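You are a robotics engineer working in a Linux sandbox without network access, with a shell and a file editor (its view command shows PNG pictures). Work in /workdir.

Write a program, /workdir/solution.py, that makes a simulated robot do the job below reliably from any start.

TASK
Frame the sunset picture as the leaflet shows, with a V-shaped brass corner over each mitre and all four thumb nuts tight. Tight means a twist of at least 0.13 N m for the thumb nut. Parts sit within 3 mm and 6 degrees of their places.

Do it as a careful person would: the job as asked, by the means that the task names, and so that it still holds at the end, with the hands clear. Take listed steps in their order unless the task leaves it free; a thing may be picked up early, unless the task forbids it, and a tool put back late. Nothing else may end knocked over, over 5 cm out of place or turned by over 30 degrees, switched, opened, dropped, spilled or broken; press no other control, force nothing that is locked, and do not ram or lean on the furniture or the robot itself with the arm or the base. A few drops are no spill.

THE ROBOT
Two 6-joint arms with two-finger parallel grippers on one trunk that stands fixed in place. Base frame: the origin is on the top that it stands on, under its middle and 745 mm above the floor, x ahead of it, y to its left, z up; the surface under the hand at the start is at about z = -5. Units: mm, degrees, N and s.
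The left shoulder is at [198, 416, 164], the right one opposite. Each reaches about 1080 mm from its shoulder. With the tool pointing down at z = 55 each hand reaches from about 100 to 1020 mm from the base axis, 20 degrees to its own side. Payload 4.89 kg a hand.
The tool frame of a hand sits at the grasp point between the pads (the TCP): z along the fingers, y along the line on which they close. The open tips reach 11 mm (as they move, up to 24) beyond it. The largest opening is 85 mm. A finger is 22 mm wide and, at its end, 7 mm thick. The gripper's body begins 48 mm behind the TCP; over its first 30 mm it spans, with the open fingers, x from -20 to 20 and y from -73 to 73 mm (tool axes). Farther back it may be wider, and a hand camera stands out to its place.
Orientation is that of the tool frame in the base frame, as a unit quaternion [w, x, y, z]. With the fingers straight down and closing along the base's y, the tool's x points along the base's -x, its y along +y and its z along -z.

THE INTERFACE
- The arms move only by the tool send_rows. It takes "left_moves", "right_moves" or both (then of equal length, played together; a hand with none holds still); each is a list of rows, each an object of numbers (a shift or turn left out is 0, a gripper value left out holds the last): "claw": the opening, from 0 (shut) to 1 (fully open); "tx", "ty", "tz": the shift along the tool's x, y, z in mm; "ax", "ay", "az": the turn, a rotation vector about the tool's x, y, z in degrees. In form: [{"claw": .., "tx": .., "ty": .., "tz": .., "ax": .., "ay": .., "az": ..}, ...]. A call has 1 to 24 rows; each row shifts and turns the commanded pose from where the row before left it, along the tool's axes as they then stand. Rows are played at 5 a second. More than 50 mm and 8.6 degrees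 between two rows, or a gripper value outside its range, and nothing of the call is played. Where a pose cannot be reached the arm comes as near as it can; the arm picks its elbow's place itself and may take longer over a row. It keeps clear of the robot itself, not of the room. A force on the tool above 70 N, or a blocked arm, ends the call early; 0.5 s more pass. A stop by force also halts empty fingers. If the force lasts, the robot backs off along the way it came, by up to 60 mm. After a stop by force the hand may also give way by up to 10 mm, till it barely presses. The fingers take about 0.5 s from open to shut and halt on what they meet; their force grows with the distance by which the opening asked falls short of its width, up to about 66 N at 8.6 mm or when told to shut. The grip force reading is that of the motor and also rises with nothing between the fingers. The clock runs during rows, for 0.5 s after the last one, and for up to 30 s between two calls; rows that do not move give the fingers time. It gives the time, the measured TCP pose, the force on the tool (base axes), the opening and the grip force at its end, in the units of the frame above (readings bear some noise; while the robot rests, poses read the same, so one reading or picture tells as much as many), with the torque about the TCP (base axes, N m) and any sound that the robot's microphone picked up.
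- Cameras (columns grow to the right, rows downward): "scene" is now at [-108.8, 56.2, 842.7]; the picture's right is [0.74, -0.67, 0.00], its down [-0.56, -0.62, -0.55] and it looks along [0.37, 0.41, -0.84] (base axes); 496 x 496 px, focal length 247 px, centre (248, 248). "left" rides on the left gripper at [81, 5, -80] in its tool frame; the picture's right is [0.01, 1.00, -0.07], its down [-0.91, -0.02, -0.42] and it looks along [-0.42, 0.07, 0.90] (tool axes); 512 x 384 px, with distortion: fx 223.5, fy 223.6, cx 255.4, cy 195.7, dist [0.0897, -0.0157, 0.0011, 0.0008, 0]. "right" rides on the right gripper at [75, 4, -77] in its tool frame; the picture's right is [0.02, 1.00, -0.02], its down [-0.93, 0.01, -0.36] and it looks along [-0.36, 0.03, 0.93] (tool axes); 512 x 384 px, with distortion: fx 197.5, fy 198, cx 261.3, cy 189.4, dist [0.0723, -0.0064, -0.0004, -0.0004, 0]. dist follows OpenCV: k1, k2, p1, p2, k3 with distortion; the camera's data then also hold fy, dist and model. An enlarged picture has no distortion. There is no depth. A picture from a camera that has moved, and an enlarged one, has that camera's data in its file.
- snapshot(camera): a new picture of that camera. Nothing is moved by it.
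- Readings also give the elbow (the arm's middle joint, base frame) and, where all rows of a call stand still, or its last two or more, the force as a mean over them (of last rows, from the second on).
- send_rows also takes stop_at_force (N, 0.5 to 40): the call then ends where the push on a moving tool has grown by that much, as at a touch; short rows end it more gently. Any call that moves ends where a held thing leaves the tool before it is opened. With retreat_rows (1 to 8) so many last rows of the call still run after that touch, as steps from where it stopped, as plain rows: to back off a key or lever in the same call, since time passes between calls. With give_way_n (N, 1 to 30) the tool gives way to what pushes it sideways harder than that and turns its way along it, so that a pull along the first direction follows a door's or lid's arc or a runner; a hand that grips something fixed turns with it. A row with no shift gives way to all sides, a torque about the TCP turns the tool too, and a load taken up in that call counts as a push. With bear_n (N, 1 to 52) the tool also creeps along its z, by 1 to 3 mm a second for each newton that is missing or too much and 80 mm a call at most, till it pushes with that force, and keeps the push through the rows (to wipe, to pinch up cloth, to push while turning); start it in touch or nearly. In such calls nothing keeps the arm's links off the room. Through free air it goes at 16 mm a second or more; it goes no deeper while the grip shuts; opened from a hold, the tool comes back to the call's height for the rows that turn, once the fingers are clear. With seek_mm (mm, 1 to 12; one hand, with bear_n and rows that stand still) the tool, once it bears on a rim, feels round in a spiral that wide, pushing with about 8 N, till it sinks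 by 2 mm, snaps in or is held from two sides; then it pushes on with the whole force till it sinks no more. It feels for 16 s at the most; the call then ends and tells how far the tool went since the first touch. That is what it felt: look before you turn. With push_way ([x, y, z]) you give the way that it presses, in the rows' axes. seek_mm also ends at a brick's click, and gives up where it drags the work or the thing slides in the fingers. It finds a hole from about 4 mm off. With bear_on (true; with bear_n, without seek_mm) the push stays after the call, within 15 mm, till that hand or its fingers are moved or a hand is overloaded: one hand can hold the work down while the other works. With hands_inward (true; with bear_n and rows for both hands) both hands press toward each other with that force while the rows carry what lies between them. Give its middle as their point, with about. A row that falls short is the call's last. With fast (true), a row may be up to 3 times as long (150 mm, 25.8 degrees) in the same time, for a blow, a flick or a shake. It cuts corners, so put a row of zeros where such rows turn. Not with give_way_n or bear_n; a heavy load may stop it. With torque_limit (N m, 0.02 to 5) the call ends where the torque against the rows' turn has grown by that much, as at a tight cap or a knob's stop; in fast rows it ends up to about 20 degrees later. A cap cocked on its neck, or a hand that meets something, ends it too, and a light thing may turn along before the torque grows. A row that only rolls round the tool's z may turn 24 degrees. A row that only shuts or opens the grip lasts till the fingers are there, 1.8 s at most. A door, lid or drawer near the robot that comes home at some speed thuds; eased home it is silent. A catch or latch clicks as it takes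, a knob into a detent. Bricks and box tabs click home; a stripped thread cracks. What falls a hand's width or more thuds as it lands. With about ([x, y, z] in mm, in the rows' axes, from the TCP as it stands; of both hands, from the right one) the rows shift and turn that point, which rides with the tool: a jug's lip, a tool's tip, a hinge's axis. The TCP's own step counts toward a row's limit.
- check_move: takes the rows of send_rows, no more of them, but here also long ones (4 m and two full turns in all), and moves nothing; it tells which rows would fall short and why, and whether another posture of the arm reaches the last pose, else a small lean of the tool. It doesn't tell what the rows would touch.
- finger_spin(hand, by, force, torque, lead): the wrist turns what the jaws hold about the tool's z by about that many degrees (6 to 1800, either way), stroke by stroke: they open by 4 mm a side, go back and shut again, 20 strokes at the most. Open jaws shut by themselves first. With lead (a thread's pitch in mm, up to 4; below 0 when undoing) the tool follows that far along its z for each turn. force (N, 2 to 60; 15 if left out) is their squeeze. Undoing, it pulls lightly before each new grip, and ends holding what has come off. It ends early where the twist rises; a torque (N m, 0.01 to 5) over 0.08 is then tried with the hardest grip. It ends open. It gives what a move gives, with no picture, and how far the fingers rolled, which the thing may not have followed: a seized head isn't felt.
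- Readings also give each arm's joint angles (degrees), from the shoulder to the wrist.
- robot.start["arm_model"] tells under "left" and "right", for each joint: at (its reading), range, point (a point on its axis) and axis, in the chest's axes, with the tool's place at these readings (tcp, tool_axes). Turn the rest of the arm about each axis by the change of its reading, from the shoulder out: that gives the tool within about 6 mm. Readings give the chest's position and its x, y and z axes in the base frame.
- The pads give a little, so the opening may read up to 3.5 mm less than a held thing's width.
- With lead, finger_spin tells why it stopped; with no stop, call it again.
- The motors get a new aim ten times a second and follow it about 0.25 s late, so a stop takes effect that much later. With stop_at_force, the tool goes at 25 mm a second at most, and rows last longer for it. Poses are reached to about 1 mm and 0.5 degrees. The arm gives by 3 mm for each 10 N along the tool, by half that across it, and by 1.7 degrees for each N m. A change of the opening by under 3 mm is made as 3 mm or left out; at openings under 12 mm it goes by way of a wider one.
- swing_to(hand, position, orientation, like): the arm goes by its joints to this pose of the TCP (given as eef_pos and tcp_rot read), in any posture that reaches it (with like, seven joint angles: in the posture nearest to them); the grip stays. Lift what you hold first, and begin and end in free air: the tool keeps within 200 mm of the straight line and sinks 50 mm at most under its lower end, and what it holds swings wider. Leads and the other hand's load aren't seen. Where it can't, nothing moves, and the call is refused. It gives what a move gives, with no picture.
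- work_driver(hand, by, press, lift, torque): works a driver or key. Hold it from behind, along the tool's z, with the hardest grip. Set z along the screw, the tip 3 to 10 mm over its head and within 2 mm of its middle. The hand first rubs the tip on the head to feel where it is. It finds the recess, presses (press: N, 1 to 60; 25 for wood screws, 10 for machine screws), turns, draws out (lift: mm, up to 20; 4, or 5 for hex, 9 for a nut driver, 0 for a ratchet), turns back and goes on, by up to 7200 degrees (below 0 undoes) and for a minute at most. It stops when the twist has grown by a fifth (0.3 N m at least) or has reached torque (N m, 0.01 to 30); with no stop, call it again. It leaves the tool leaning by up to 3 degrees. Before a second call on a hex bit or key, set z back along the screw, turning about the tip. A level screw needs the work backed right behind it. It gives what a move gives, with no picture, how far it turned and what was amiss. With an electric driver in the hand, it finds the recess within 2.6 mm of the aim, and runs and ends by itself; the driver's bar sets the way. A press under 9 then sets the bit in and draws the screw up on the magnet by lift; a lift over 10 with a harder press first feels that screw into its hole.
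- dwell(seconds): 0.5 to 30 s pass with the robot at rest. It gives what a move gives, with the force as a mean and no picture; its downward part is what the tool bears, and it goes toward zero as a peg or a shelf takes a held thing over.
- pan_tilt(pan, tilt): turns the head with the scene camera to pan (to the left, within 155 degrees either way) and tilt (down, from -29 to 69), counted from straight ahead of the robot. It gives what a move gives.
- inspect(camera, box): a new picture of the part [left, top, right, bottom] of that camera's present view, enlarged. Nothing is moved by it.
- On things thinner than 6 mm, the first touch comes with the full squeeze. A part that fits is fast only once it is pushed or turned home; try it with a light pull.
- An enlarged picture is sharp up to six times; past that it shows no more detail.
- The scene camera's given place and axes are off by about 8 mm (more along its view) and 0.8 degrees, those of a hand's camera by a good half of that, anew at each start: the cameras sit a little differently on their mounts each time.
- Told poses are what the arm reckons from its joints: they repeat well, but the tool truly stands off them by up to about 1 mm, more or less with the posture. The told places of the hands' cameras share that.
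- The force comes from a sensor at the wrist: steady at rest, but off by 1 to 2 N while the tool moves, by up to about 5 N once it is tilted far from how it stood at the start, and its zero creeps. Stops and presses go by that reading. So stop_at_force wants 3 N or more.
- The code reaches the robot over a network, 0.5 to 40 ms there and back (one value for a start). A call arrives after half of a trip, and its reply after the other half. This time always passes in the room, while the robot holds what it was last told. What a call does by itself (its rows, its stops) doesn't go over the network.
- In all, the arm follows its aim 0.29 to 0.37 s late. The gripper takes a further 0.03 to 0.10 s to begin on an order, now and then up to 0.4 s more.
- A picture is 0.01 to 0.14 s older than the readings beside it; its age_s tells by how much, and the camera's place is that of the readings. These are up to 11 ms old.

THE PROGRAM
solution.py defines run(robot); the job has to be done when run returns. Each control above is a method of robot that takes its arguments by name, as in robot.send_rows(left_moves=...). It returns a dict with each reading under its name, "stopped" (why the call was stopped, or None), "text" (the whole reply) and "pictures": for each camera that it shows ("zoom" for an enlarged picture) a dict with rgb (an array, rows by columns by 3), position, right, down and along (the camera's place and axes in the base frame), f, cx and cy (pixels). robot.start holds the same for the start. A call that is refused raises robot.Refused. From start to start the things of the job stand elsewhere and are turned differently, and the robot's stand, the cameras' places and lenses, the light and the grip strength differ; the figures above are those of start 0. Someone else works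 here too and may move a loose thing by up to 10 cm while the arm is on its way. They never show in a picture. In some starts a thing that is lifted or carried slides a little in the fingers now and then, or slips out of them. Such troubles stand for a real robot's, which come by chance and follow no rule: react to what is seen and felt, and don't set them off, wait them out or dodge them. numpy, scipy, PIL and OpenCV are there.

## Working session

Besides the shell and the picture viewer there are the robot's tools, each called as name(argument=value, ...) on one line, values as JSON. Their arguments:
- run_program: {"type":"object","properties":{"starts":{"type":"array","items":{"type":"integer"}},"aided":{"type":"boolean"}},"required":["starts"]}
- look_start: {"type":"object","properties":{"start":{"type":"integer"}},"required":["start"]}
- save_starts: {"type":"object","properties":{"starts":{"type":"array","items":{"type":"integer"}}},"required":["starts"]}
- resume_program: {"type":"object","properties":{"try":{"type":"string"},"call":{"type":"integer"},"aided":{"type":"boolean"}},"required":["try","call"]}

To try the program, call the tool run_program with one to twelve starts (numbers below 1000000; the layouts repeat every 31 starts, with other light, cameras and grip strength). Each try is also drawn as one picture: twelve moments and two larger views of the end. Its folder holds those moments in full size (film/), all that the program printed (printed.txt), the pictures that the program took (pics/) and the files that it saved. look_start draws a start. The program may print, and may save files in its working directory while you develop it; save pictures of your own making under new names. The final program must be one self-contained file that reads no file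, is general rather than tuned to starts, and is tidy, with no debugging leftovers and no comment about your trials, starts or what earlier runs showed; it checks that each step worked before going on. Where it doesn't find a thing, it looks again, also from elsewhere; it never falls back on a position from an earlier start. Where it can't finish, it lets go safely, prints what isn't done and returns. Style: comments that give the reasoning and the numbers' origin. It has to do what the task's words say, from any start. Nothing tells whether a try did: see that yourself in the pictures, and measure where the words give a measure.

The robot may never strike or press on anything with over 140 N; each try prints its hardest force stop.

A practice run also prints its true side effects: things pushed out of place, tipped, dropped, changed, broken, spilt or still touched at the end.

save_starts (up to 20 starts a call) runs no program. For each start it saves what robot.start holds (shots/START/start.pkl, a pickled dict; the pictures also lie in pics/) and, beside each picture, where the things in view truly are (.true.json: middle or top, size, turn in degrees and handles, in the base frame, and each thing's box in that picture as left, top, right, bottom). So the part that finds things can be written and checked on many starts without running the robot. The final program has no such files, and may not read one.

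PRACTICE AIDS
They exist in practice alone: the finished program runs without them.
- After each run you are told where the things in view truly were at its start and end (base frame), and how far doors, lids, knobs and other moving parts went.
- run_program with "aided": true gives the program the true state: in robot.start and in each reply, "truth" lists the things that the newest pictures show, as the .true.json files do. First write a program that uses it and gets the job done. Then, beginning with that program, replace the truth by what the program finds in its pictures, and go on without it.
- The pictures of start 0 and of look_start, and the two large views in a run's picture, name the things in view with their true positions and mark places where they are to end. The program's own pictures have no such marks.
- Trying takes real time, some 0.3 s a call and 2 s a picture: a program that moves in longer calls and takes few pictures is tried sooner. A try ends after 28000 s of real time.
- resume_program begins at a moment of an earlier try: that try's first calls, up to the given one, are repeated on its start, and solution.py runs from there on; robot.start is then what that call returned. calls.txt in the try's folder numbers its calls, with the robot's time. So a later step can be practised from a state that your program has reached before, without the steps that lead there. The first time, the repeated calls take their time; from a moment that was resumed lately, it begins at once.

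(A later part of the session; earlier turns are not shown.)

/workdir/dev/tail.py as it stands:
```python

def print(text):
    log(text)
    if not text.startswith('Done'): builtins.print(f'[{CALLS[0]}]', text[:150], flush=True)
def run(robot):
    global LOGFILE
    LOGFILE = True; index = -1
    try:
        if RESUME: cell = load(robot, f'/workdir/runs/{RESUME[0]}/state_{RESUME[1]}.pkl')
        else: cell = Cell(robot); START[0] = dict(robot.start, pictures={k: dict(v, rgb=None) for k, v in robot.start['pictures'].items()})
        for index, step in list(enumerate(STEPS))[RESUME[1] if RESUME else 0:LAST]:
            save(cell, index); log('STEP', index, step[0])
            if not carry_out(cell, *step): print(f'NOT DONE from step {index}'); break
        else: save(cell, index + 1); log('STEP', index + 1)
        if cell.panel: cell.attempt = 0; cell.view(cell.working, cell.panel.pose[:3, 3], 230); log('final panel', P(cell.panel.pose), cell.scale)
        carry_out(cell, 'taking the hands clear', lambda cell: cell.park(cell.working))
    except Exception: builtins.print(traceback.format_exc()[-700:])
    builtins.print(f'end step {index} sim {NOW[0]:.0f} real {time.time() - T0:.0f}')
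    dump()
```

```bash
cd /workdir && wc -l src/*.py && cat build.sh dev/b.sh dev/simall.sh
```

```text
   102 src/a_head.py
   254 src/b_arm.py
   213 src/c_camera.py
   127 src/d_parts.py
   301 src/e_cell.py
   276 src/f_find.py
   163 src/g_survey.py
   315 src/h_sheets.py
   320 src/i_flat.py
   145 src/j_nuts.py
   180 src/k_fallen.py
    38 src/z_main.py
  2434 total
#!/bin/bash
# ./build.sh [dev main file]  -> solution.py
cd /workdir
cat src/[a-y]_*.py ${1:-src/z_main.py} > solution.py
python3 -m py_compile solution.py && wc -l solution.py
#!/bin/bash
# dev/b.sh [last step] [attempts] [resume dir] [resume step]
cd /workdir; { cat src/z_main.py dev/devlib.py dev/tail.py; echo "LAST = ${1:-99}"; echo "ATTEMPTS = ${2:-4}"; if [ -n "$3" ]; then echo "RESUME = ('$3', $4)"; grep "STEP $4\b" runs/$3/log.txt >&2; else echo "RESUME = None"; fi; } > dev/_m.py; ./build.sh dev/_m.py
#!/bin/bash
cd /workdir; export OMP_NUM_THREADS=1 OPENBLAS_NUM_THREADS=1
(python3 dev/sim.py $(seq 0 2 ${1:-30}) > /tmp/sa.txt & python3 dev/sim.py $(seq 1 2 ${1:-30}) > /tmp/sb.txt; wait); sort -n /tmp/sa.txt /tmp/sb.txt | sed 's/leaflet=/L/; s/sheet=/S/; s/arm=/A/' | cut -c1-260
```

```bash
cd /workdir && cat src/a_head.py src/b_arm.py
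```

```text
"""Frames the sunset picture as the leaflet shows it.

The leaflet's order: picture (face up), spacer, window mount and pane between the back panel's pins, the four rails
onto the pins, a brass corner over each mitre, a thumb nut on each stud.

Units are mm, degrees, N and N m. A pose is a 4 x 4 matrix in the base frame.
"""
import copy
import functools
import itertools

import cv2
import numpy as np
from scipy.ndimage import gaussian_filter1d, maximum_filter
from scipy.optimize import least_squares
from scipy.spatial.transform import Rotation


class Trouble(Exception):
    """A step did not work out; the text says how."""


class Blocked(Trouble):
    """An arm has stopped short."""


class NoWay(Trouble):
    """An arm cannot get to a pose; it has not moved."""


# ---------------------------------------------------------------------------------------------------------------------
# Poses

def turn(axis, degrees):
    """The pose that turns about the x, y or z axis."""
    pose = np.eye(4)
    i, j = {'x': (1, 2), 'y': (2, 0), 'z': (0, 1)}[axis]
    c, s = np.cos(np.radians(degrees)), np.sin(np.radians(degrees))
    pose[i, i], pose[i, j], pose[j, i], pose[j, j] = c, -s, s, c
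    return pose


def shift(x=0.0, y=0.0, z=0.0):
    pose = np.eye(4)
    pose[:3, 3] = x, y, z
    return pose


def motion(six):
    """The pose of a shift (first three numbers) and a rotation vector in degrees (last three)."""
    pose = shift(*six[:3])
    pose[:3, :3] = cv2.Rodrigues(np.radians(np.asarray(six[3:], float)))[0]
    return pose


def six_of(pose):
    return np.r_[pose[:3, 3], np.degrees(Rotation.from_matrix(pose[:3, :3]).as_rotvec())]


def inverse(pose):
    back = np.eye(4)
    back[:3, :3] = pose[:3, :3].T
    back[:3, 3] = -back[:3, :3] @ pose[:3, 3]
    return back


def apply(pose, points):
    return np.asarray(points, float) @ pose[:3, :3].T + pose[:3, 3]


def yaw_of(pose):
    return np.degrees(np.arctan2(pose[1, 0], pose[0, 0]))


def tilt_of(pose):
    return np.degrees(np.arccos(min(1.0, abs(pose[2, 2]))))


def lying(x, y, z, yaw):
    return shift(x, y, z) @ turn('z', yaw)


def apart(a, b):
    """Distance and angle between two poses."""
    six = six_of(inverse(a) @ b)
    return np.linalg.norm(six[:3]), np.linalg.norm(six[3:])


def between(a, b, share):
    return a @ motion(share * six_of(inverse(a) @ b))


def unit(vector):
    return vector / np.maximum(np.linalg.norm(vector, axis=-1, keepdims=True), 1e-9)


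def box_corners(low, high):
    return np.array(list(itertools.product(*zip(low, high))), float)


DOWN = turn('y', 180)  # the tool pointing down, its camera on the -x side


# ---------------------------------------------------------------------------------------------------------------------
# The arms

LANDING = np.array([0.3, 0.3, 0.3, 0.1, 0.1, 0.1])  # the scatter of the pose read about the pose commanded
NOTHING = np.zeros((0, 3))
TIPS = (11.0, 7.0)  # half the size of the shut finger tips, along the tool's x and y


def tip_reach(opening):
    """How far the finger tips reach beyond the TCP: they swing on 57 mm links, from 11 mm (open) to 24 mm (shut)."""
    return np.sqrt(57.15 ** 2 - (opening / 2 - 4.9) ** 2) - 32.7


class Chain:
    """An arm's kinematics from robot.start['arm_model'], and its links as rows of spheres."""

    def __init__(self, model, chest):
        used = [i for i, axis in enumerate(model['axis']) if np.any(axis)]
        self.used = used
        self.at = np.array(model['at'])[used]
        self.range = np.array(model['range'])[used]
        self.points = apply(chest, model['point'])[used]
        self.axes = unit(np.array(model['axis'])[used] @ chest[:3, :3].T)
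        u, _, vt = np.linalg.svd(np.array(model['tool_axes']).T)
        self.tool = shift(*model['tcp'])
        self.tool[:3, :3] = u @ vt
        self.tool = chest @ self.tool
        self.base = self.points[0]
        self.roll_sign = np.sign(self.axes[5] @ self.tool[:3, 2])
        # The joint housings and tubes, with radii as the scene camera shows them.
        base, shoulder, elbow, wrist1, wrist2, flange = self.points
        side = unit(shoulder - base)
        wrist3 = flange - 100 * self.tool[:3, 2]
        tubes = [(0, base - [0, 0, 100], base + [0, 0, 20], 66), (0, base, shoulder + 20 * side, 62),
                 (1, shoulder, elbow + 131 * side, 52), (2, elbow + 150 * side, elbow, 58), (2, elbow, wrist1, 42),
                 (3, wrist1 - 20 * side, wrist2, 42), (4, wrist2, wrist3, 42),
                 (5, wrist3 - 20 * self.tool[:3, 2], flange + 35 * self.tool[:3, 2], 42)]
        balls = [(link, a + share * (b - a), radius) for link, a, b, radius in tubes
                 for share in np.linspace(0, 1, 2 + int(np.linalg.norm(b - a) / radius))]
        # The knuckles (73 mm to either side) and the hand camera on its bracket.
        hand = [((0, y, z), 22) for y in (-50, -25, 0, 25, 50) for z in (-75, -50)]
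        hand += [((x, y, z), 24) for x, z in ((55, -115), (84, -100)) for y in (-10, 15)]
        balls += [(5, apply(self.tool, point), radius) for point, radius in hand]
        self.link, self.centres, self.radii = (np.array(column) for column in zip(*balls))
        self.swings = np.linalg.norm((self.centres - base)[:, :2], axis=1) > 1

    def links(self, joints):
        poses, pose = [], np.eye(4)
        for point, axis, angle in zip(self.points, self.axes, np.radians(joints - self.at)):
            step = np.eye(4)
            step[:3, :3] = cv2.Rodrigues(axis * angle)[0]
            step[:3, 3] = point - step[:3, :3] @ point
            pose = pose @ step
            poses.append(pose)
        return np.array(poses)

    def forward(self, joints):
        return self.links(joints)[-1] @ self.tool

    def spheres(self, joints):
        poses = self.links(joints)[self.link]
        return np.einsum('nij,nj->ni', poses[:, :3, :3], self.centres) + poses[:, :3, 3]

    def follow(self, pose, joints):
        """The joint angles for a pose, by damped Newton steps from nearby ones; None where it is out of reach."""
        joints = np.array(joints, float)
        for _ in range(30):
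            links = self.links(joints)
            tool = links[-1] @ self.tool
            error = np.r_[pose[:3, 3] - tool[:3, 3], 200 * cv2.Rodrigues(pose[:3, :3] @ tool[:3, :3].T)[0].ravel()]
            if np.linalg.norm(error) < 0.02:
                return joints
            axes = np.einsum('nij,nj->ni', links[:, :3, :3], self.axes)
            points = np.einsum('nij,nj->ni', links[:, :3, :3], self.points) + links[:, :3, 3]
            jacobian = np.c_[np.cross(axes, tool[:3, 3] - points), 200 * axes].T
            step = np.degrees(np.linalg.solve(jacobian.T @ jacobian + 10 * np.eye(6), jacobian.T @ error))
            joints += step * min(1, 25 / np.abs(step).max())
        return None

    def solve(self, pose):
        """The joint angles for a pose with the elbow up and the wrist over the tool, or None."""
        joints = np.array([0, 0, 100, 100, 90, 0.0])
        wrist = pose[:3, 3] - 242 * pose[:3, 2] - self.base
        here = self.forward(joints)[:3, 3] - self.base
        swing = np.degrees(np.arctan2(wrist[1], wrist[0]) - np.arctan2(here[1], here[0]))
        joints[0] = (swing * self.axes[0, 2] + 180) % 360 - 180
        joints[5] = self.roll_sign * yaw_of(inverse(self.forward(joints)) @ pose)
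        joints = self.follow(pose, joints)
        if joints is None:
            return None
        joints[5] = (joints[5] + 180) % 360 - 180
        return joints if self.slack(joints) > 0 else None

    def slack(self, joints):
        """Degrees to the nearest joint limit, less a margin. A stretched elbow and a flat wrist count as limits, and
        so do the angles at which check_move has the arm meet itself: 159 at the elbow, -58 at the shoulder."""
        limits = np.minimum(joints - self.range[:, 0], self.range[:, 1] - joints).min() - 4
        return min(limits, joints[2] - 25, 70 - abs(joints[4] - 90), 2 * (158 - joints[2]), joints[1] + 55)


class Arm:
    """One arm: its last readings, the pose last commanded (rows count from that one) and what it holds."""

    def __init__(self, cell, name):
        start = cell.robot.start
        chest = shift(*start['chest position'])
        chest[:3, :3] = np.array(start['chest axes']).T
        self.cell, self.name = cell, name
        self.chain = Chain(start['arm_model'][name], chest)
        self.aim, self.doubt = self.pose, np.diag(LANDING ** 2)
        self.parking = self.joints
        self.held = self.hold = self.source = None  # the part in the fingers, the tool's pose on it, and where it lay
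        self.lowered = False  # whether the fingers are down among things
        self.mounts = []  # the camera's told pose on the tool, once for each picture
        self.camera_error = np.zeros(6)
        self.calibrated = False
        self.note_mount(start['pictures'][name])

    def reading(self, what):
        return self.cell.readings[f'{self.name}_{what}']

    @property
    def pose(self):
        w, x, y, z = self.reading('tcp_rot')
        pose = shift(*self.reading('eef_pos'))
        pose[:3, :3] = Rotation.from_quat([x, y, z, w]).as_matrix()
        return pose

    @property
    def joints(self):
        return np.array(self.reading('joint angles'))[self.chain.used]

    @property
    def force(self):
        return np.array(self.reading('force'))

    @property
    def torque(self):
        return np.array(self.reading('wrist_torque'))

    @property
    def opening(self):
        return self.reading('opening')

    @property
    def load(self):
        """Points on what the hand holds, in the tool frame."""
        return apply(inverse(self.hold), self.held.hull()) if self.held else NOTHING

    def note_mount(self, data):
        self.mounts.append(inverse(self.pose) @ told_pose(data))

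    @property
    def mount(self):
        """The told pose of the camera on the tool. The mean evens out the rounding of the tool's quaternion."""
        first = self.mounts[0]
        return first @ motion(np.median([six_of(inverse(first) @ mount) for mount in self.mounts], axis=0))

    def rows(self, poses):
        """Rows from the commanded pose through these poses, and where they end. A step too long for a row is split.

        Rows are rounded to 0.1 mm and degrees, so each one takes up what the rounding of the last has left over."""
        rows, here = [], self.aim
        for pose in poses:
            distance, angle = apart(here, pose)
            count, first = int(max(distance / 49, angle / 8.3)) + 1, here
            for i in range(1, count + 1):
                step = np.round(six_of(inverse(here) @ between(first, pose, i / count)), 1)
                rows.append(dict(zip(('tx', 'ty', 'tz', 'ax', 'ay', 'az'), step.tolist())))
                here = here @ motion(step)
        return rows, here

    def send(self, rows, **options):
        """Plays rows. True if the force or torque limit that was asked for ended them; any other stop is trouble."""
        reply = self.cell.call('send_rows', **{f'{self.name}_moves': rows}, **options)
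        stopped = reply['stopped'] or ('a pose is out of reach' if 'out of reach' in reply['text'] else '')
        if stopped:
            self.reset_aim()
        if stopped and 'asked' not in stopped:
            raise (Trouble if 'left the tool' in stopped else Blocked)(f'the {self.name} arm: {stopped}')
        return bool(stopped)

    def play(self, poses, opening=None, **options):
        """Moves through the poses, one row each. True if a touch ended the move."""
        rows, end = self.rows(poses)
        path = sum(abs(row[key]) for row in rows for key in ('tx', 'ty', 'tz'))
        if opening is not None:
            rows[0]['claw'] = float(np.clip(opening / 85, 0, 1))
        if any(self.send(rows[i:i + 24], **options) for i in range(0, len(rows), 24)):
            return True
        back = inverse(end) @ self.aim
        self.aim = end
        # The commanded pose is never told, and 0.1 degrees of error in it grow to 1 mm over a long move. So a Kalman
        # filter corrects it from each landing in free air.
        carry = np.kron(np.eye(2), back[:3, :3])
        carry[:3, 3:] = np.radians(np.cross(back[:3, 3], back[:3, :3].T).T)
        self.doubt = carry @ self.doubt @ carry.T + np.diag(LANDING ** 2) / 25
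        error = six_of(inverse(self.aim) @ self.pose)
        if path > 50 and not options and np.max(np.abs(error) / LANDING) > 8:  # a stop under load has thrown it off
            self.reset_aim()
        elif path > 2 and not options:
            gain = self.doubt @ np.linalg.inv(self.doubt + np.diag(LANDING ** 2))
            self.aim, self.doubt = self.aim @ motion(gain @ error), self.doubt - gain @ self.doubt
        return False

    def reset_aim(self):
        """After a stop the robot counts from where the tool stands."""
        self.aim, self.doubt = self.pose, np.diag(LANDING ** 2)

    def line(self, goal, step=30.0, **options):
        """Moves straight to the goal in rows of this many mm."""
        distance, angle = apart(self.aim, goal)
        count = int(max(distance / step, angle / min(8, step))) + 1
        return self.play([between(self.aim, goal, (i + 1) / count) for i in range(count)], **options)

    def rise(self, height):
        """Straight up, gently at first."""
        self.play([shift(z=height * share) @ self.aim for share in (0.06, 0.18, 0.36, 0.64, 1)])
        self.lowered = False

    def lower(self, goal, force=4.0, step=3.0):
        """Moves straight to the goal unless something is touched; the tool then barely presses on that."""
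        self.lowered = True
        return self.line(goal, step, stop_at_force=force)

    def grip(self, opening):
        self.play([self.aim], opening=opening)

    def settle(self, goal):
        """Goes to a pose in free air. The joints stick within 0.5 mm, so a poor landing is made anew from aside."""
        self.line(goal)
        for attempt in range(3):
            if np.hypot(*(inverse(goal) @ self.pose)[:2, 3]) < 0.45 + 0.1 * attempt:
                break
            self.play([goal @ shift(2, 2 - 4 * (attempt % 2), -2), goal, goal])

    def roll(self, angle, advance=0.0, **options):
        """Advances along the tool, then turns the last joint to this angle in the 24 degree rows allowed for that."""
        degrees = angle - self.chain.roll_sign * self.joints[5]
        count = int(abs(degrees) / 23.9) + 1
        step = round(degrees / count, 1)
        self.aim = self.aim @ lying(0, 0, advance, step * count)
        return self.send([{'tz': advance}] + [{'az': step}] * count, **options)

    def wiggle(self, radius, force):
        """Bears down with this force while it circles twice, as one eases a part onto pins."""
        centre = self.aim
        ring = [shift(*apply(turn('z', angle), [radius, 0, 0])) @ centre for angle in range(0, 720, 60)]
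        way = {'push_way': np.round(-centre[2, :3], 3).tolist()} if tilt_of(centre) > 5 else {}
        self.play([centre, *ring, centre, centre], bear_n=force, **way)
        # The push stays on after the call, and the arm gives 0.3 mm for each newton of it.
        self.aim = shift(z=self.pose[2, 3] - 0.3 * force - centre[2, 3]) @ centre
        self.doubt[2, 2] += 1
```

```bash
cd /workdir && cat src/c_camera.py src/d_parts.py
```

```text
# ---------------------------------------------------------------------------------------------------------------------
# Pictures

def told_pose(data):
    u, _, vt = np.linalg.svd(np.array([data['right'], data['down'], data['along']], float).T)
    pose = shift(*data['position'])
    pose[:3, :3] = u @ vt
    return pose


class Picture:
    """A picture with its camera. `hidden` lists convex bodies (corner points, base frame) that stand in the way."""

    def __init__(self, data, error=np.zeros(6), hidden=()):
        self.rgb = np.asarray(data['rgb'], np.float32)
        self.told = told_pose(data)
        self.pose = self.told @ motion(error)
        self.focal = np.array([data['f'], data.get('fy', data['f'])])
        self.centre = np.array([data['cx'], data['cy']]) - 0.5  # the told centre counts from the pixels' corners
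        self.distortion = np.array(data.get('dist', np.zeros(5)), float)
        self.size = np.array(self.rgb.shape[1::-1])
        self.hidden = list(hidden)

    @property
    def place(self):
        return self.pose[:3, 3]

    def clear(self):
        return self.open_view(margin=1).astype(np.float32)

    def grain(self):
        """Which way the edges run: a vector at twice the angle of their normal, of length 1 where one is clear."""
        gy, gx = np.gradient(np.log(cv2.GaussianBlur(self.rgb, (0, 0), 0.8) + 20), axis=(0, 1))
        field = np.dstack([(gx * gx - gy * gy).sum(2), (2 * gx * gy).sum(2)])
        return cv2.GaussianBlur(field / ((gx * gx + gy * gy).sum(2) + 0.02 ** 2)[..., None], (0, 0), 1.2)

    def project(self, points, pose=None):
        """Pixel places and depths of points. What lies behind or far beside the camera lands outside the picture."""
        local = apply(inverse(self.pose if pose is None else pose), points)
        depth = local[..., 2]
        x, y = local[..., 0] / np.maximum(depth, 1e-3), local[..., 1] / np.maximum(depth, 1e-3)
        r2 = np.minimum(x * x + y * y, 3.0)  # the lens formula folds back far outside the picture
        k1, k2, p1, p2, k3 = self.distortion
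        gain = 1 + r2 * (k1 + r2 * (k2 + r2 * k3))
        xy = np.stack([x * gain + 2 * p1 * np.clip(x * y, -3, 3) + p2 * (r2 + 2 * np.minimum(x * x, 3)),
                       y * gain + 2 * p2 * np.clip(x * y, -3, 3) + p1 * (r2 + 2 * np.minimum(y * y, 3))], -1)
        return np.clip(xy * self.focal + self.centre, -2e4, 2e4), depth

    def colours(self, pixels, image=None):
        pixels = pixels.astype(np.float32)
        return cv2.remap(self.rgb if image is None else image, pixels[..., 0], pixels[..., 1], cv2.INTER_LINEAR,
                         borderMode=cv2.BORDER_REPLICATE)

    def open_view(self, more=(), margin=3):
        """A mask of the pixels that no known body covers."""
        mask = np.ones(self.rgb.shape[:2], np.uint8)
        for body in [*self.hidden, *more]:
            pairs = np.array(list(itertools.combinations(body, 2)))
            points = (pairs[:, :1] + np.linspace(0, 1, 7)[:, None] * (pairs[:, 1:] - pairs[:, :1])).reshape(-1, 3)
            pixels, depth = self.project(points)
            if (depth > 5).sum() > 2:
                cv2.fillConvexPoly(mask, cv2.convexHull(np.round(pixels[depth > 5]).astype(np.int32)), 0)
        return cv2.erode(mask, np.ones((2 * margin + 1,) * 2, np.uint8), borderValue=0)


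def gripper_bodies(tool, opening):
    """The fingers and their links as boxes, a little larger than they show in the hand's own pictures."""
    half, tip = opening / 2, tip_reach(opening)
    bodies = [box_corners((-40, -45, -140), (40, 45, -62))]
    for side in (-1, 1):
        bodies.append(box_corners((-12.5, side * (half - 1), tip - 42), (12.5, side * (half + 15), tip + 1)))
        bodies.append(np.r_[box_corners((-21, side * (half - 1), tip - 52), (21, side * (half + 34), tip - 32)),
                            box_corners((-21, side * 5, -80), (21, side * 76, -62))])
    return [apply(tool, body) for body in bodies]


# ---------------------------------------------------------------------------------------------------------------------
# Fitting a part's outline to the edges in pictures

class Outline:
    """Points on a part's edges, each with the edge's direction, the way out of the face, and the wall below it."""

    def __init__(self, points=(), along=(), outward=(), wall=None):
        self.points, self.along, self.outward = (np.reshape(a, (-1, 3)).astype(float) for a in (points, along, outward))
        self.wall = np.zeros_like(self.points) + (0 if wall is None else wall)

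    def columns(self):
        return self.points, self.along, self.outward, self.wall

    def __add__(self, other):
        return Outline(*(np.r_[a, b] for a, b in zip(self.columns(), other.columns())))

    def __getitem__(self, which):
        return Outline(*(column[which] for column in self.columns()))

    def moved(self, pose):
        return Outline(apply(pose, self.points), *(column @ pose[:3, :3].T for column in self.columns()[1:]))

    def solid(self):
        """With the walls' lower edges too: where a wall shows, that edge is the one against the background."""
        walled = self[self.wall.any(1)]
        return self + Outline(walled.points + walled.wall, walled.along, walled.outward, -walled.wall)

    def scaled(self, scale, swell=0.0):
        return Outline(self.points * scale + swell * self.outward, self.along, self.outward, self.wall * scale)


def polygon(corners, z=0.0, wall=0.0, spacing=3.0):
    """The outline of a face that lies to the left of the way round these corners; they are left out themselves."""
    outline = Outline()
    for a, b in zip(corners, [*corners[1:], corners[0]]):
        a, b = np.r_[a, z], np.r_[b, z]
        length, along = np.linalg.norm(b - a), unit(b - a)
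        steps = np.linspace(2, length - 2, max(6, int(length / spacing)))[:, None]
        outline += Outline(a + steps * along, [along] * len(steps), [[along[1], -along[0], 0]] * len(steps), [0, 0, -wall])
    return outline


def rectangle(a, b):
    return [(-a, -b), (a, -b), (a, b), (-a, b)]


def circle(x, y, z, radius, hole=False, count=16, wall=0.0):
    angles = np.arange(count) * 2 * np.pi / count
    radial = np.c_[np.cos(angles), np.sin(angles), np.zeros(count)]
    return Outline([x, y, z] + radius * radial, np.cross([0, 0, 1], radial), -radial if hole else radial, [0, 0, -wall])


def find_edges(picture, outline, reach, mask):
    """Looks across the outline, `reach` mm to either side, for the first clear change from the face's own colour.

    Returns which points are in view, which of them found an edge, the edges' pixel places and their normals."""
    pixels, depth = picture.project(outline.points)
    along = unit(picture.project(outline.points + 0.3 * outline.along)[0] - pixels)
    normal = along[:, ::-1] * [1, -1]
    normal *= np.sign(np.sum(normal * (picture.project(outline.points + 0.3 * outline.outward)[0] - pixels), 1))[:, None]
    span = np.clip(reach * picture.focal[0] / np.maximum(depth, 20), 2, 40)
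    # Where the wall below an edge shows, its two borders blur into one or are taken for each other: leave those out.
    wall = np.sum(normal * (picture.project(outline.points + outline.wall)[0] - pixels), 1)
    seen = (depth > 20) & (wall < 0.7)
    for side in (-1, 0, 1):
        at = np.clip(np.round(pixels + side * (np.minimum(span, 6) + 1)[:, None] * normal), 0, picture.size - 1).astype(int)
        seen &= mask[at[:, 1], at[:, 0]] > 0
    found = np.zeros(len(pixels), bool)
    if not seen.any():
        return seen, found, pixels, normal
    widest = np.ceil(span[seen].max()) + 3
    steps = np.arange(-widest, widest + 0.1, 0.5)
    limit = span[seen, None]
    across = pixels[seen, None] + np.clip(steps, -limit - 3, limit + 3)[..., None] * normal[seen, None]
    profile = sum(picture.colours(across + k * along[seen, None]) for k in (-1.5, -0.5, 0.5, 1.5)) / 4
    profile = gaussian_filter1d(profile, 1.5, axis=1)
    slope = 2 * np.linalg.norm(np.gradient(profile, axis=1), axis=2)
    # A peak of the slope counts for less the more the colour has already changed 3 pixels before it.
    strayed = np.maximum.accumulate(np.linalg.norm(profile - profile[:, :1], axis=2), axis=1)
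    strayed = np.pad(strayed, ((0, 0), (6, 0)))[:, :-6]
    score = slope * np.exp(-strayed / 25) * (slope == maximum_filter(slope, (1, 3))) * (np.abs(steps) <= limit)
    best, each = np.clip(score.argmax(1), 1, len(steps) - 2), np.arange(len(score))
    before, peak, after = (slope[each, best + k] for k in (-1, 0, 1))
    fraction = np.clip(0.5 * (before - after) / np.minimum(before - 2 * peak + after, -1e-6), -1, 1)
    found[seen] = score[each, best] > 2.5  # grey levels a pixel; the grain stays below that
    pixels[seen] += (steps[best] + 0.5 * fraction)[:, None] * normal[seen]
    return seen, found, pixels, normal


def fit_edges(pictures, outline_at, start, spread, reaches, camera_at=None, hidden=(), tolerance=0.7):
    """Finds the numbers for which outline_at(numbers) lies on the pictures' edges.

    `spread` says how far each number is expected to be from `start`. The search narrows through `reaches` (mm).
    Returns the numbers, and the share of the points in view that lie on an edge."""
    start, spread = np.array(start, float), np.array(spread, float)
    numbers, masks = start.copy(), [picture.open_view(hidden) for picture in pictures]

    def misses(numbers):
        points, result = outline_at(numbers).points, []
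        for picture, (_, found, pixels, normal) in zip(pictures, edges):
            at, depth = picture.project(points[found], camera_at and camera_at(picture, numbers))
            result.append(np.sum((at - pixels[found]) * normal[found], 1) * depth / picture.focal[0])
        return np.concatenate(result)

    for reach in reaches:
        if camera_at:
            for picture in pictures:
                picture.pose = camera_at(picture, numbers)
        edges = [find_edges(picture, outline_at(numbers), reach, mask) for picture, mask in zip(pictures, masks)]
        # Neighbouring points err together, so a picture counts as 25 measurements however many points it has.
        weight = min(1, 25 * len(pictures) / (1 + sum(found.sum() for _, found, *_ in edges)))

        def residuals(numbers):
            miss = misses(numbers) * 5 / reach
            return np.r_[np.sign(miss) * np.sqrt(weight * np.log1p(miss * miss)), (numbers - start) / spread]

        numbers = least_squares(residuals, numbers, x_scale=spread, max_nfev=12).x
    in_view = sum(int(seen.sum()) for seen, *_ in edges)
    return numbers, np.sum(np.abs(misses(numbers)) < tolerance) / max(in_view, 20)


def fit_pose(pictures, outline, pose, spread, reaches=(4, 2, 1), frame=None, hidden=(), tolerance=0.7):
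    """Refines a part's pose by shifts and turns in `frame` (its own, if none is given), each within about `spread`.

    Blur makes bright parts look a little larger and dark ones smaller; a seventh number takes that up."""
    frame = pose if frame is None else frame
    within = inverse(frame) @ pose

    def outline_at(numbers):
        return outline.scaled(1, numbers[6]).moved(frame @ motion(numbers[:6]) @ within)

    numbers, share = fit_edges(pictures, outline_at, np.zeros(7), [*spread, 0.05], reaches, None, hidden, tolerance)
    return frame @ motion(numbers[:6]) @ within, share


# ---------------------------------------------------------------------------------------------------------------------
# The parts. Sizes were measured from calibrated close-ups, for a 200 x 150 picture; a kit is these times one scale.

PANEL = (119.0, 94.0, 13.0)  # half length, half width, thickness
SHEET = (100.0, 75.0)  # half length and half width of picture, spacer, mount and pane; the pins leave 0.5 mm round them
THICKNESS = {'picture': 3.0, 'spacer': 5.0, 'mount': 3.0, 'pane': 3.0}
LEVEL = {'picture': 0.0, 'spacer': 3.0, 'mount': 8.0, 'pane': 11.0}  # of each sheet's underside over the panel
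RACK = (50.0, 39.5, 26.0)  # half length, half width and height of the rack in which picture and pane stand
SLOT_GAP, SLOT_FLOOR = 45.0, 6.0  # between its two slots, and the height of their bottom
BAR = {'spacer': 12.0, 'mount': 23.0}  # from the outer edge to the window
STUD = (103.0, 78.0, 35.5)  # place and height of a threaded stud; a pin stands 32 mm from it along either side
PIN_GAP, PIN_HEIGHT = 32.0, 27.0  # the pins taper from 5 to 2 mm at the top, so they catch what is within 1.7 mm
RAIL_HALF = {'long rail': 118.5, 'short rail': 93.5}
RAIL_OUT, RAIL_IN, RAIL_HEIGHT, RAIL_LIP = 16.0, 10.0, 22.0, 8.0  # the holes' line to the outer and the inner edge
LEG_HALF, LEG_END, BRASS = 8.75, 43.75, 4.0  # a corner's leg: half its width, knee hole to its end, thickness
NUT_RADIUS, NUT_HEIGHT, DOME = 9.4, 13.5, (8.6, 11.0)  # the dome: its rim's radius and height
ORDER = ('picture', 'spacer', 'mount', 'pane', 'long rail', 'short rail', 'corner', 'nut')
LEAFLET_SLOPE = 54.0  # degrees from the level; it is 400 to 440 mm wide and up to 280 high


@functools.lru_cache(maxsize=None)
def shape_of(kind):
    """A part's outline and the boxes (low and high corner) that hold it, in its own frame.

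    That frame lies in the underside: in the middle for the sheets and a nut, between the holes of a rail (y outward),
    in the knee hole of a corner (legs along -x and -y). The panel's lies in its top."""
    if kind == 'panel':
        a, b, thickness = PANEL
        studs = [((x - 3, y - 3, 0), (x + 3, y + 3, STUD[2])) for x, y in rectangle(*STUD[:2])]
        pins = [((x - 3, y - 3, 0), (x + 3, y + 3, PIN_HEIGHT))
                for x, y in rectangle(STUD[0] - PIN_GAP, STUD[1]) + rectangle(STUD[0], STUD[1] - PIN_GAP)]
        return polygon(rectangle(a, b), 0, thickness), [((-a, -b, -thickness), (a, b, 0)), *studs, *pins]
    if kind == 'rack':
        a, b, top = RACK
        return polygon(rectangle(a, b), top, top), [((-a, -b, 0), (a, b, top))]
    if kind in THICKNESS:
        (a, b), top = SHEET, THICKNESS[kind]
        outline = polygon(rectangle(a, b), top, top)
        if kind not in BAR:
            return outline, [((-a, -b, 0), (a, b, top))]
        c, d = a - BAR[kind], b - BAR[kind]
        return (outline + polygon(rectangle(c, d)[::-1], top, top),
                [((-a, -b, 0), (a, -d, top)), ((-a, d, 0), (a, b, top)),
                 ((-a, -b, 0), (-c, b, top)), ((c, -b, 0), (a, b, top))])
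    if kind in RAIL_HALF:
        half, inner = RAIL_HALF[kind], RAIL_HALF[kind] - RAIL_OUT - RAIL_IN
        corners = [(half, RAIL_OUT), (-half, RAIL_OUT), (-inner, -RAIL_IN), (inner, -RAIL_IN)]
        outline = polygon(corners, RAIL_HEIGHT, RAIL_LIP, 2.0)
        notch = half + 0.5 - RAIL_OUT  # where the stud passes through the mitre
        outline = outline[np.hypot(np.abs(outline.points[:, 0]) - notch, outline.points[:, 1]) > 5]
        for side in (-1, 1):
            outline += circle(side * (notch - PIN_GAP), 0, RAIL_HEIGHT, 2.7, hole=True)
        return outline, [((-inner - 6, -RAIL_IN, 0), (inner + 6, RAIL_OUT, RAIL_HEIGHT)),
                         ((-half, 3, 0), (half, RAIL_OUT, RAIL_HEIGHT))]
    if kind == 'corner':
        w, e = LEG_HALF, LEG_END
        outline = polygon([(w, w), (-e, w), (-e, -w), (-w, -w), (-w, -e), (w, -e)], BRASS, BRASS, 1.5)
        for x, y in ((0, 0), (-PIN_GAP, 0), (0, -PIN_GAP)):
            outline += circle(x, y, BRASS, 3.25, hole=True)
        return outline, [((-e, -w, 0), (w, w, BRASS)), ((-w, -e, 0), (w, w, BRASS))]
    r = NUT_RADIUS
    rim = circle(0, 0, DOME[1], DOME[0], count=48, wall=DOME[1])
    rim.wall += (r - DOME[0]) * rim.outward
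    return rim.solid(), [((-r, -r, 0), (r, r, NUT_HEIGHT))]


def fallen_outlines(kind):
    """How else a fallen part may look from above: a rail on its outer side or tipped onto its lip, a nut on its side."""
    if kind in RAIL_HALF:
        half, inner = RAIL_HALF[kind], RAIL_HALF[kind] - RAIL_OUT - RAIL_IN
        return [polygon([(half, 14), (-half, 14), (-half, -8), (half, -8)], 14, 14),
                polygon([(half, 20), (-half, 20), (-half, 3), (-inner, -14), (inner, -14), (half, 3)], 12, 12)]
    return [polygon(rectangle(NUT_HEIGHT / 2, NUT_RADIUS), NUT_RADIUS, NUT_RADIUS, 1.5)] * (kind == 'nut')


class Part:
    def __init__(self, kind, pose, scale):
        self.kind, self.pose, self.scale = kind, pose, scale
        self.seat = None  # its pose on the panel, once it is there
        self.done = False  # of a sheet that was felt to lie flat, or a nut that is tight
        self.doubted = False  # after a try with it has failed
        self.nominal, self.nominal_boxes = shape_of(kind)

    @property
    def outline(self):
        return self.nominal.scaled(self.scale)

    @property
    def boxes(self):
        return np.array(self.nominal_boxes, float) * self.scale

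    @property
    def centre(self):
        return apply(self.pose, self.boxes.mean((0, 1)))

    def bodies(self):
        return [apply(self.pose, box_corners(*box)) for box in self.boxes]

    def hull(self):
        """Points all over the part, in its own frame, no more than 40 mm apart."""
        grids = [[np.linspace(a, b, 2 + int((b - a) / 40)) for a, b in zip(*box)] for box in self.boxes]
        return np.concatenate([np.array(list(itertools.product(*grid))) for grid in grids])

    def distance(self, points, axes=3):
        """How far points are from the part; with two axes, as seen from above."""
        local = apply(inverse(self.pose), points)[..., :axes]
        return np.min([box_distance(local, *box) for box in self.boxes[..., :axes]], axis=0)


def box_distance(points, low, high):
    beyond = np.maximum(low - points, points - high)
    return np.linalg.norm(np.maximum(beyond, 0), axis=-1) + np.minimum(beyond.max(-1), 0)


def seats_of(kind, scale):
    """The places for a kind of part on the panel. Each entry lists the turns in which the part fits there."""
    if kind in THICKNESS:
        return [[lying(0, 0, LEVEL[kind] * scale, yaw) for yaw in (0, 180)]]
    if kind in RAIL_HALF:
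        yaws, out = ((0, 180), STUD[1]) if kind == 'long rail' else ((90, 270), STUD[0])
        return [[turn('z', yaw) @ shift(y=out * scale)] for yaw in yaws]
    studs = zip(rectangle(STUD[0] * scale, STUD[1] * scale), (180, 270, 0, 90))
    if kind == 'corner':
        return [[lying(x, y, RAIL_HEIGHT * scale, yaw)] for (x, y), yaw in studs]
    return [[lying(x, y, (RAIL_HEIGHT + BRASS) * scale, yaw) for yaw in range(0, 360, 45)] for (x, y), _ in studs]
```

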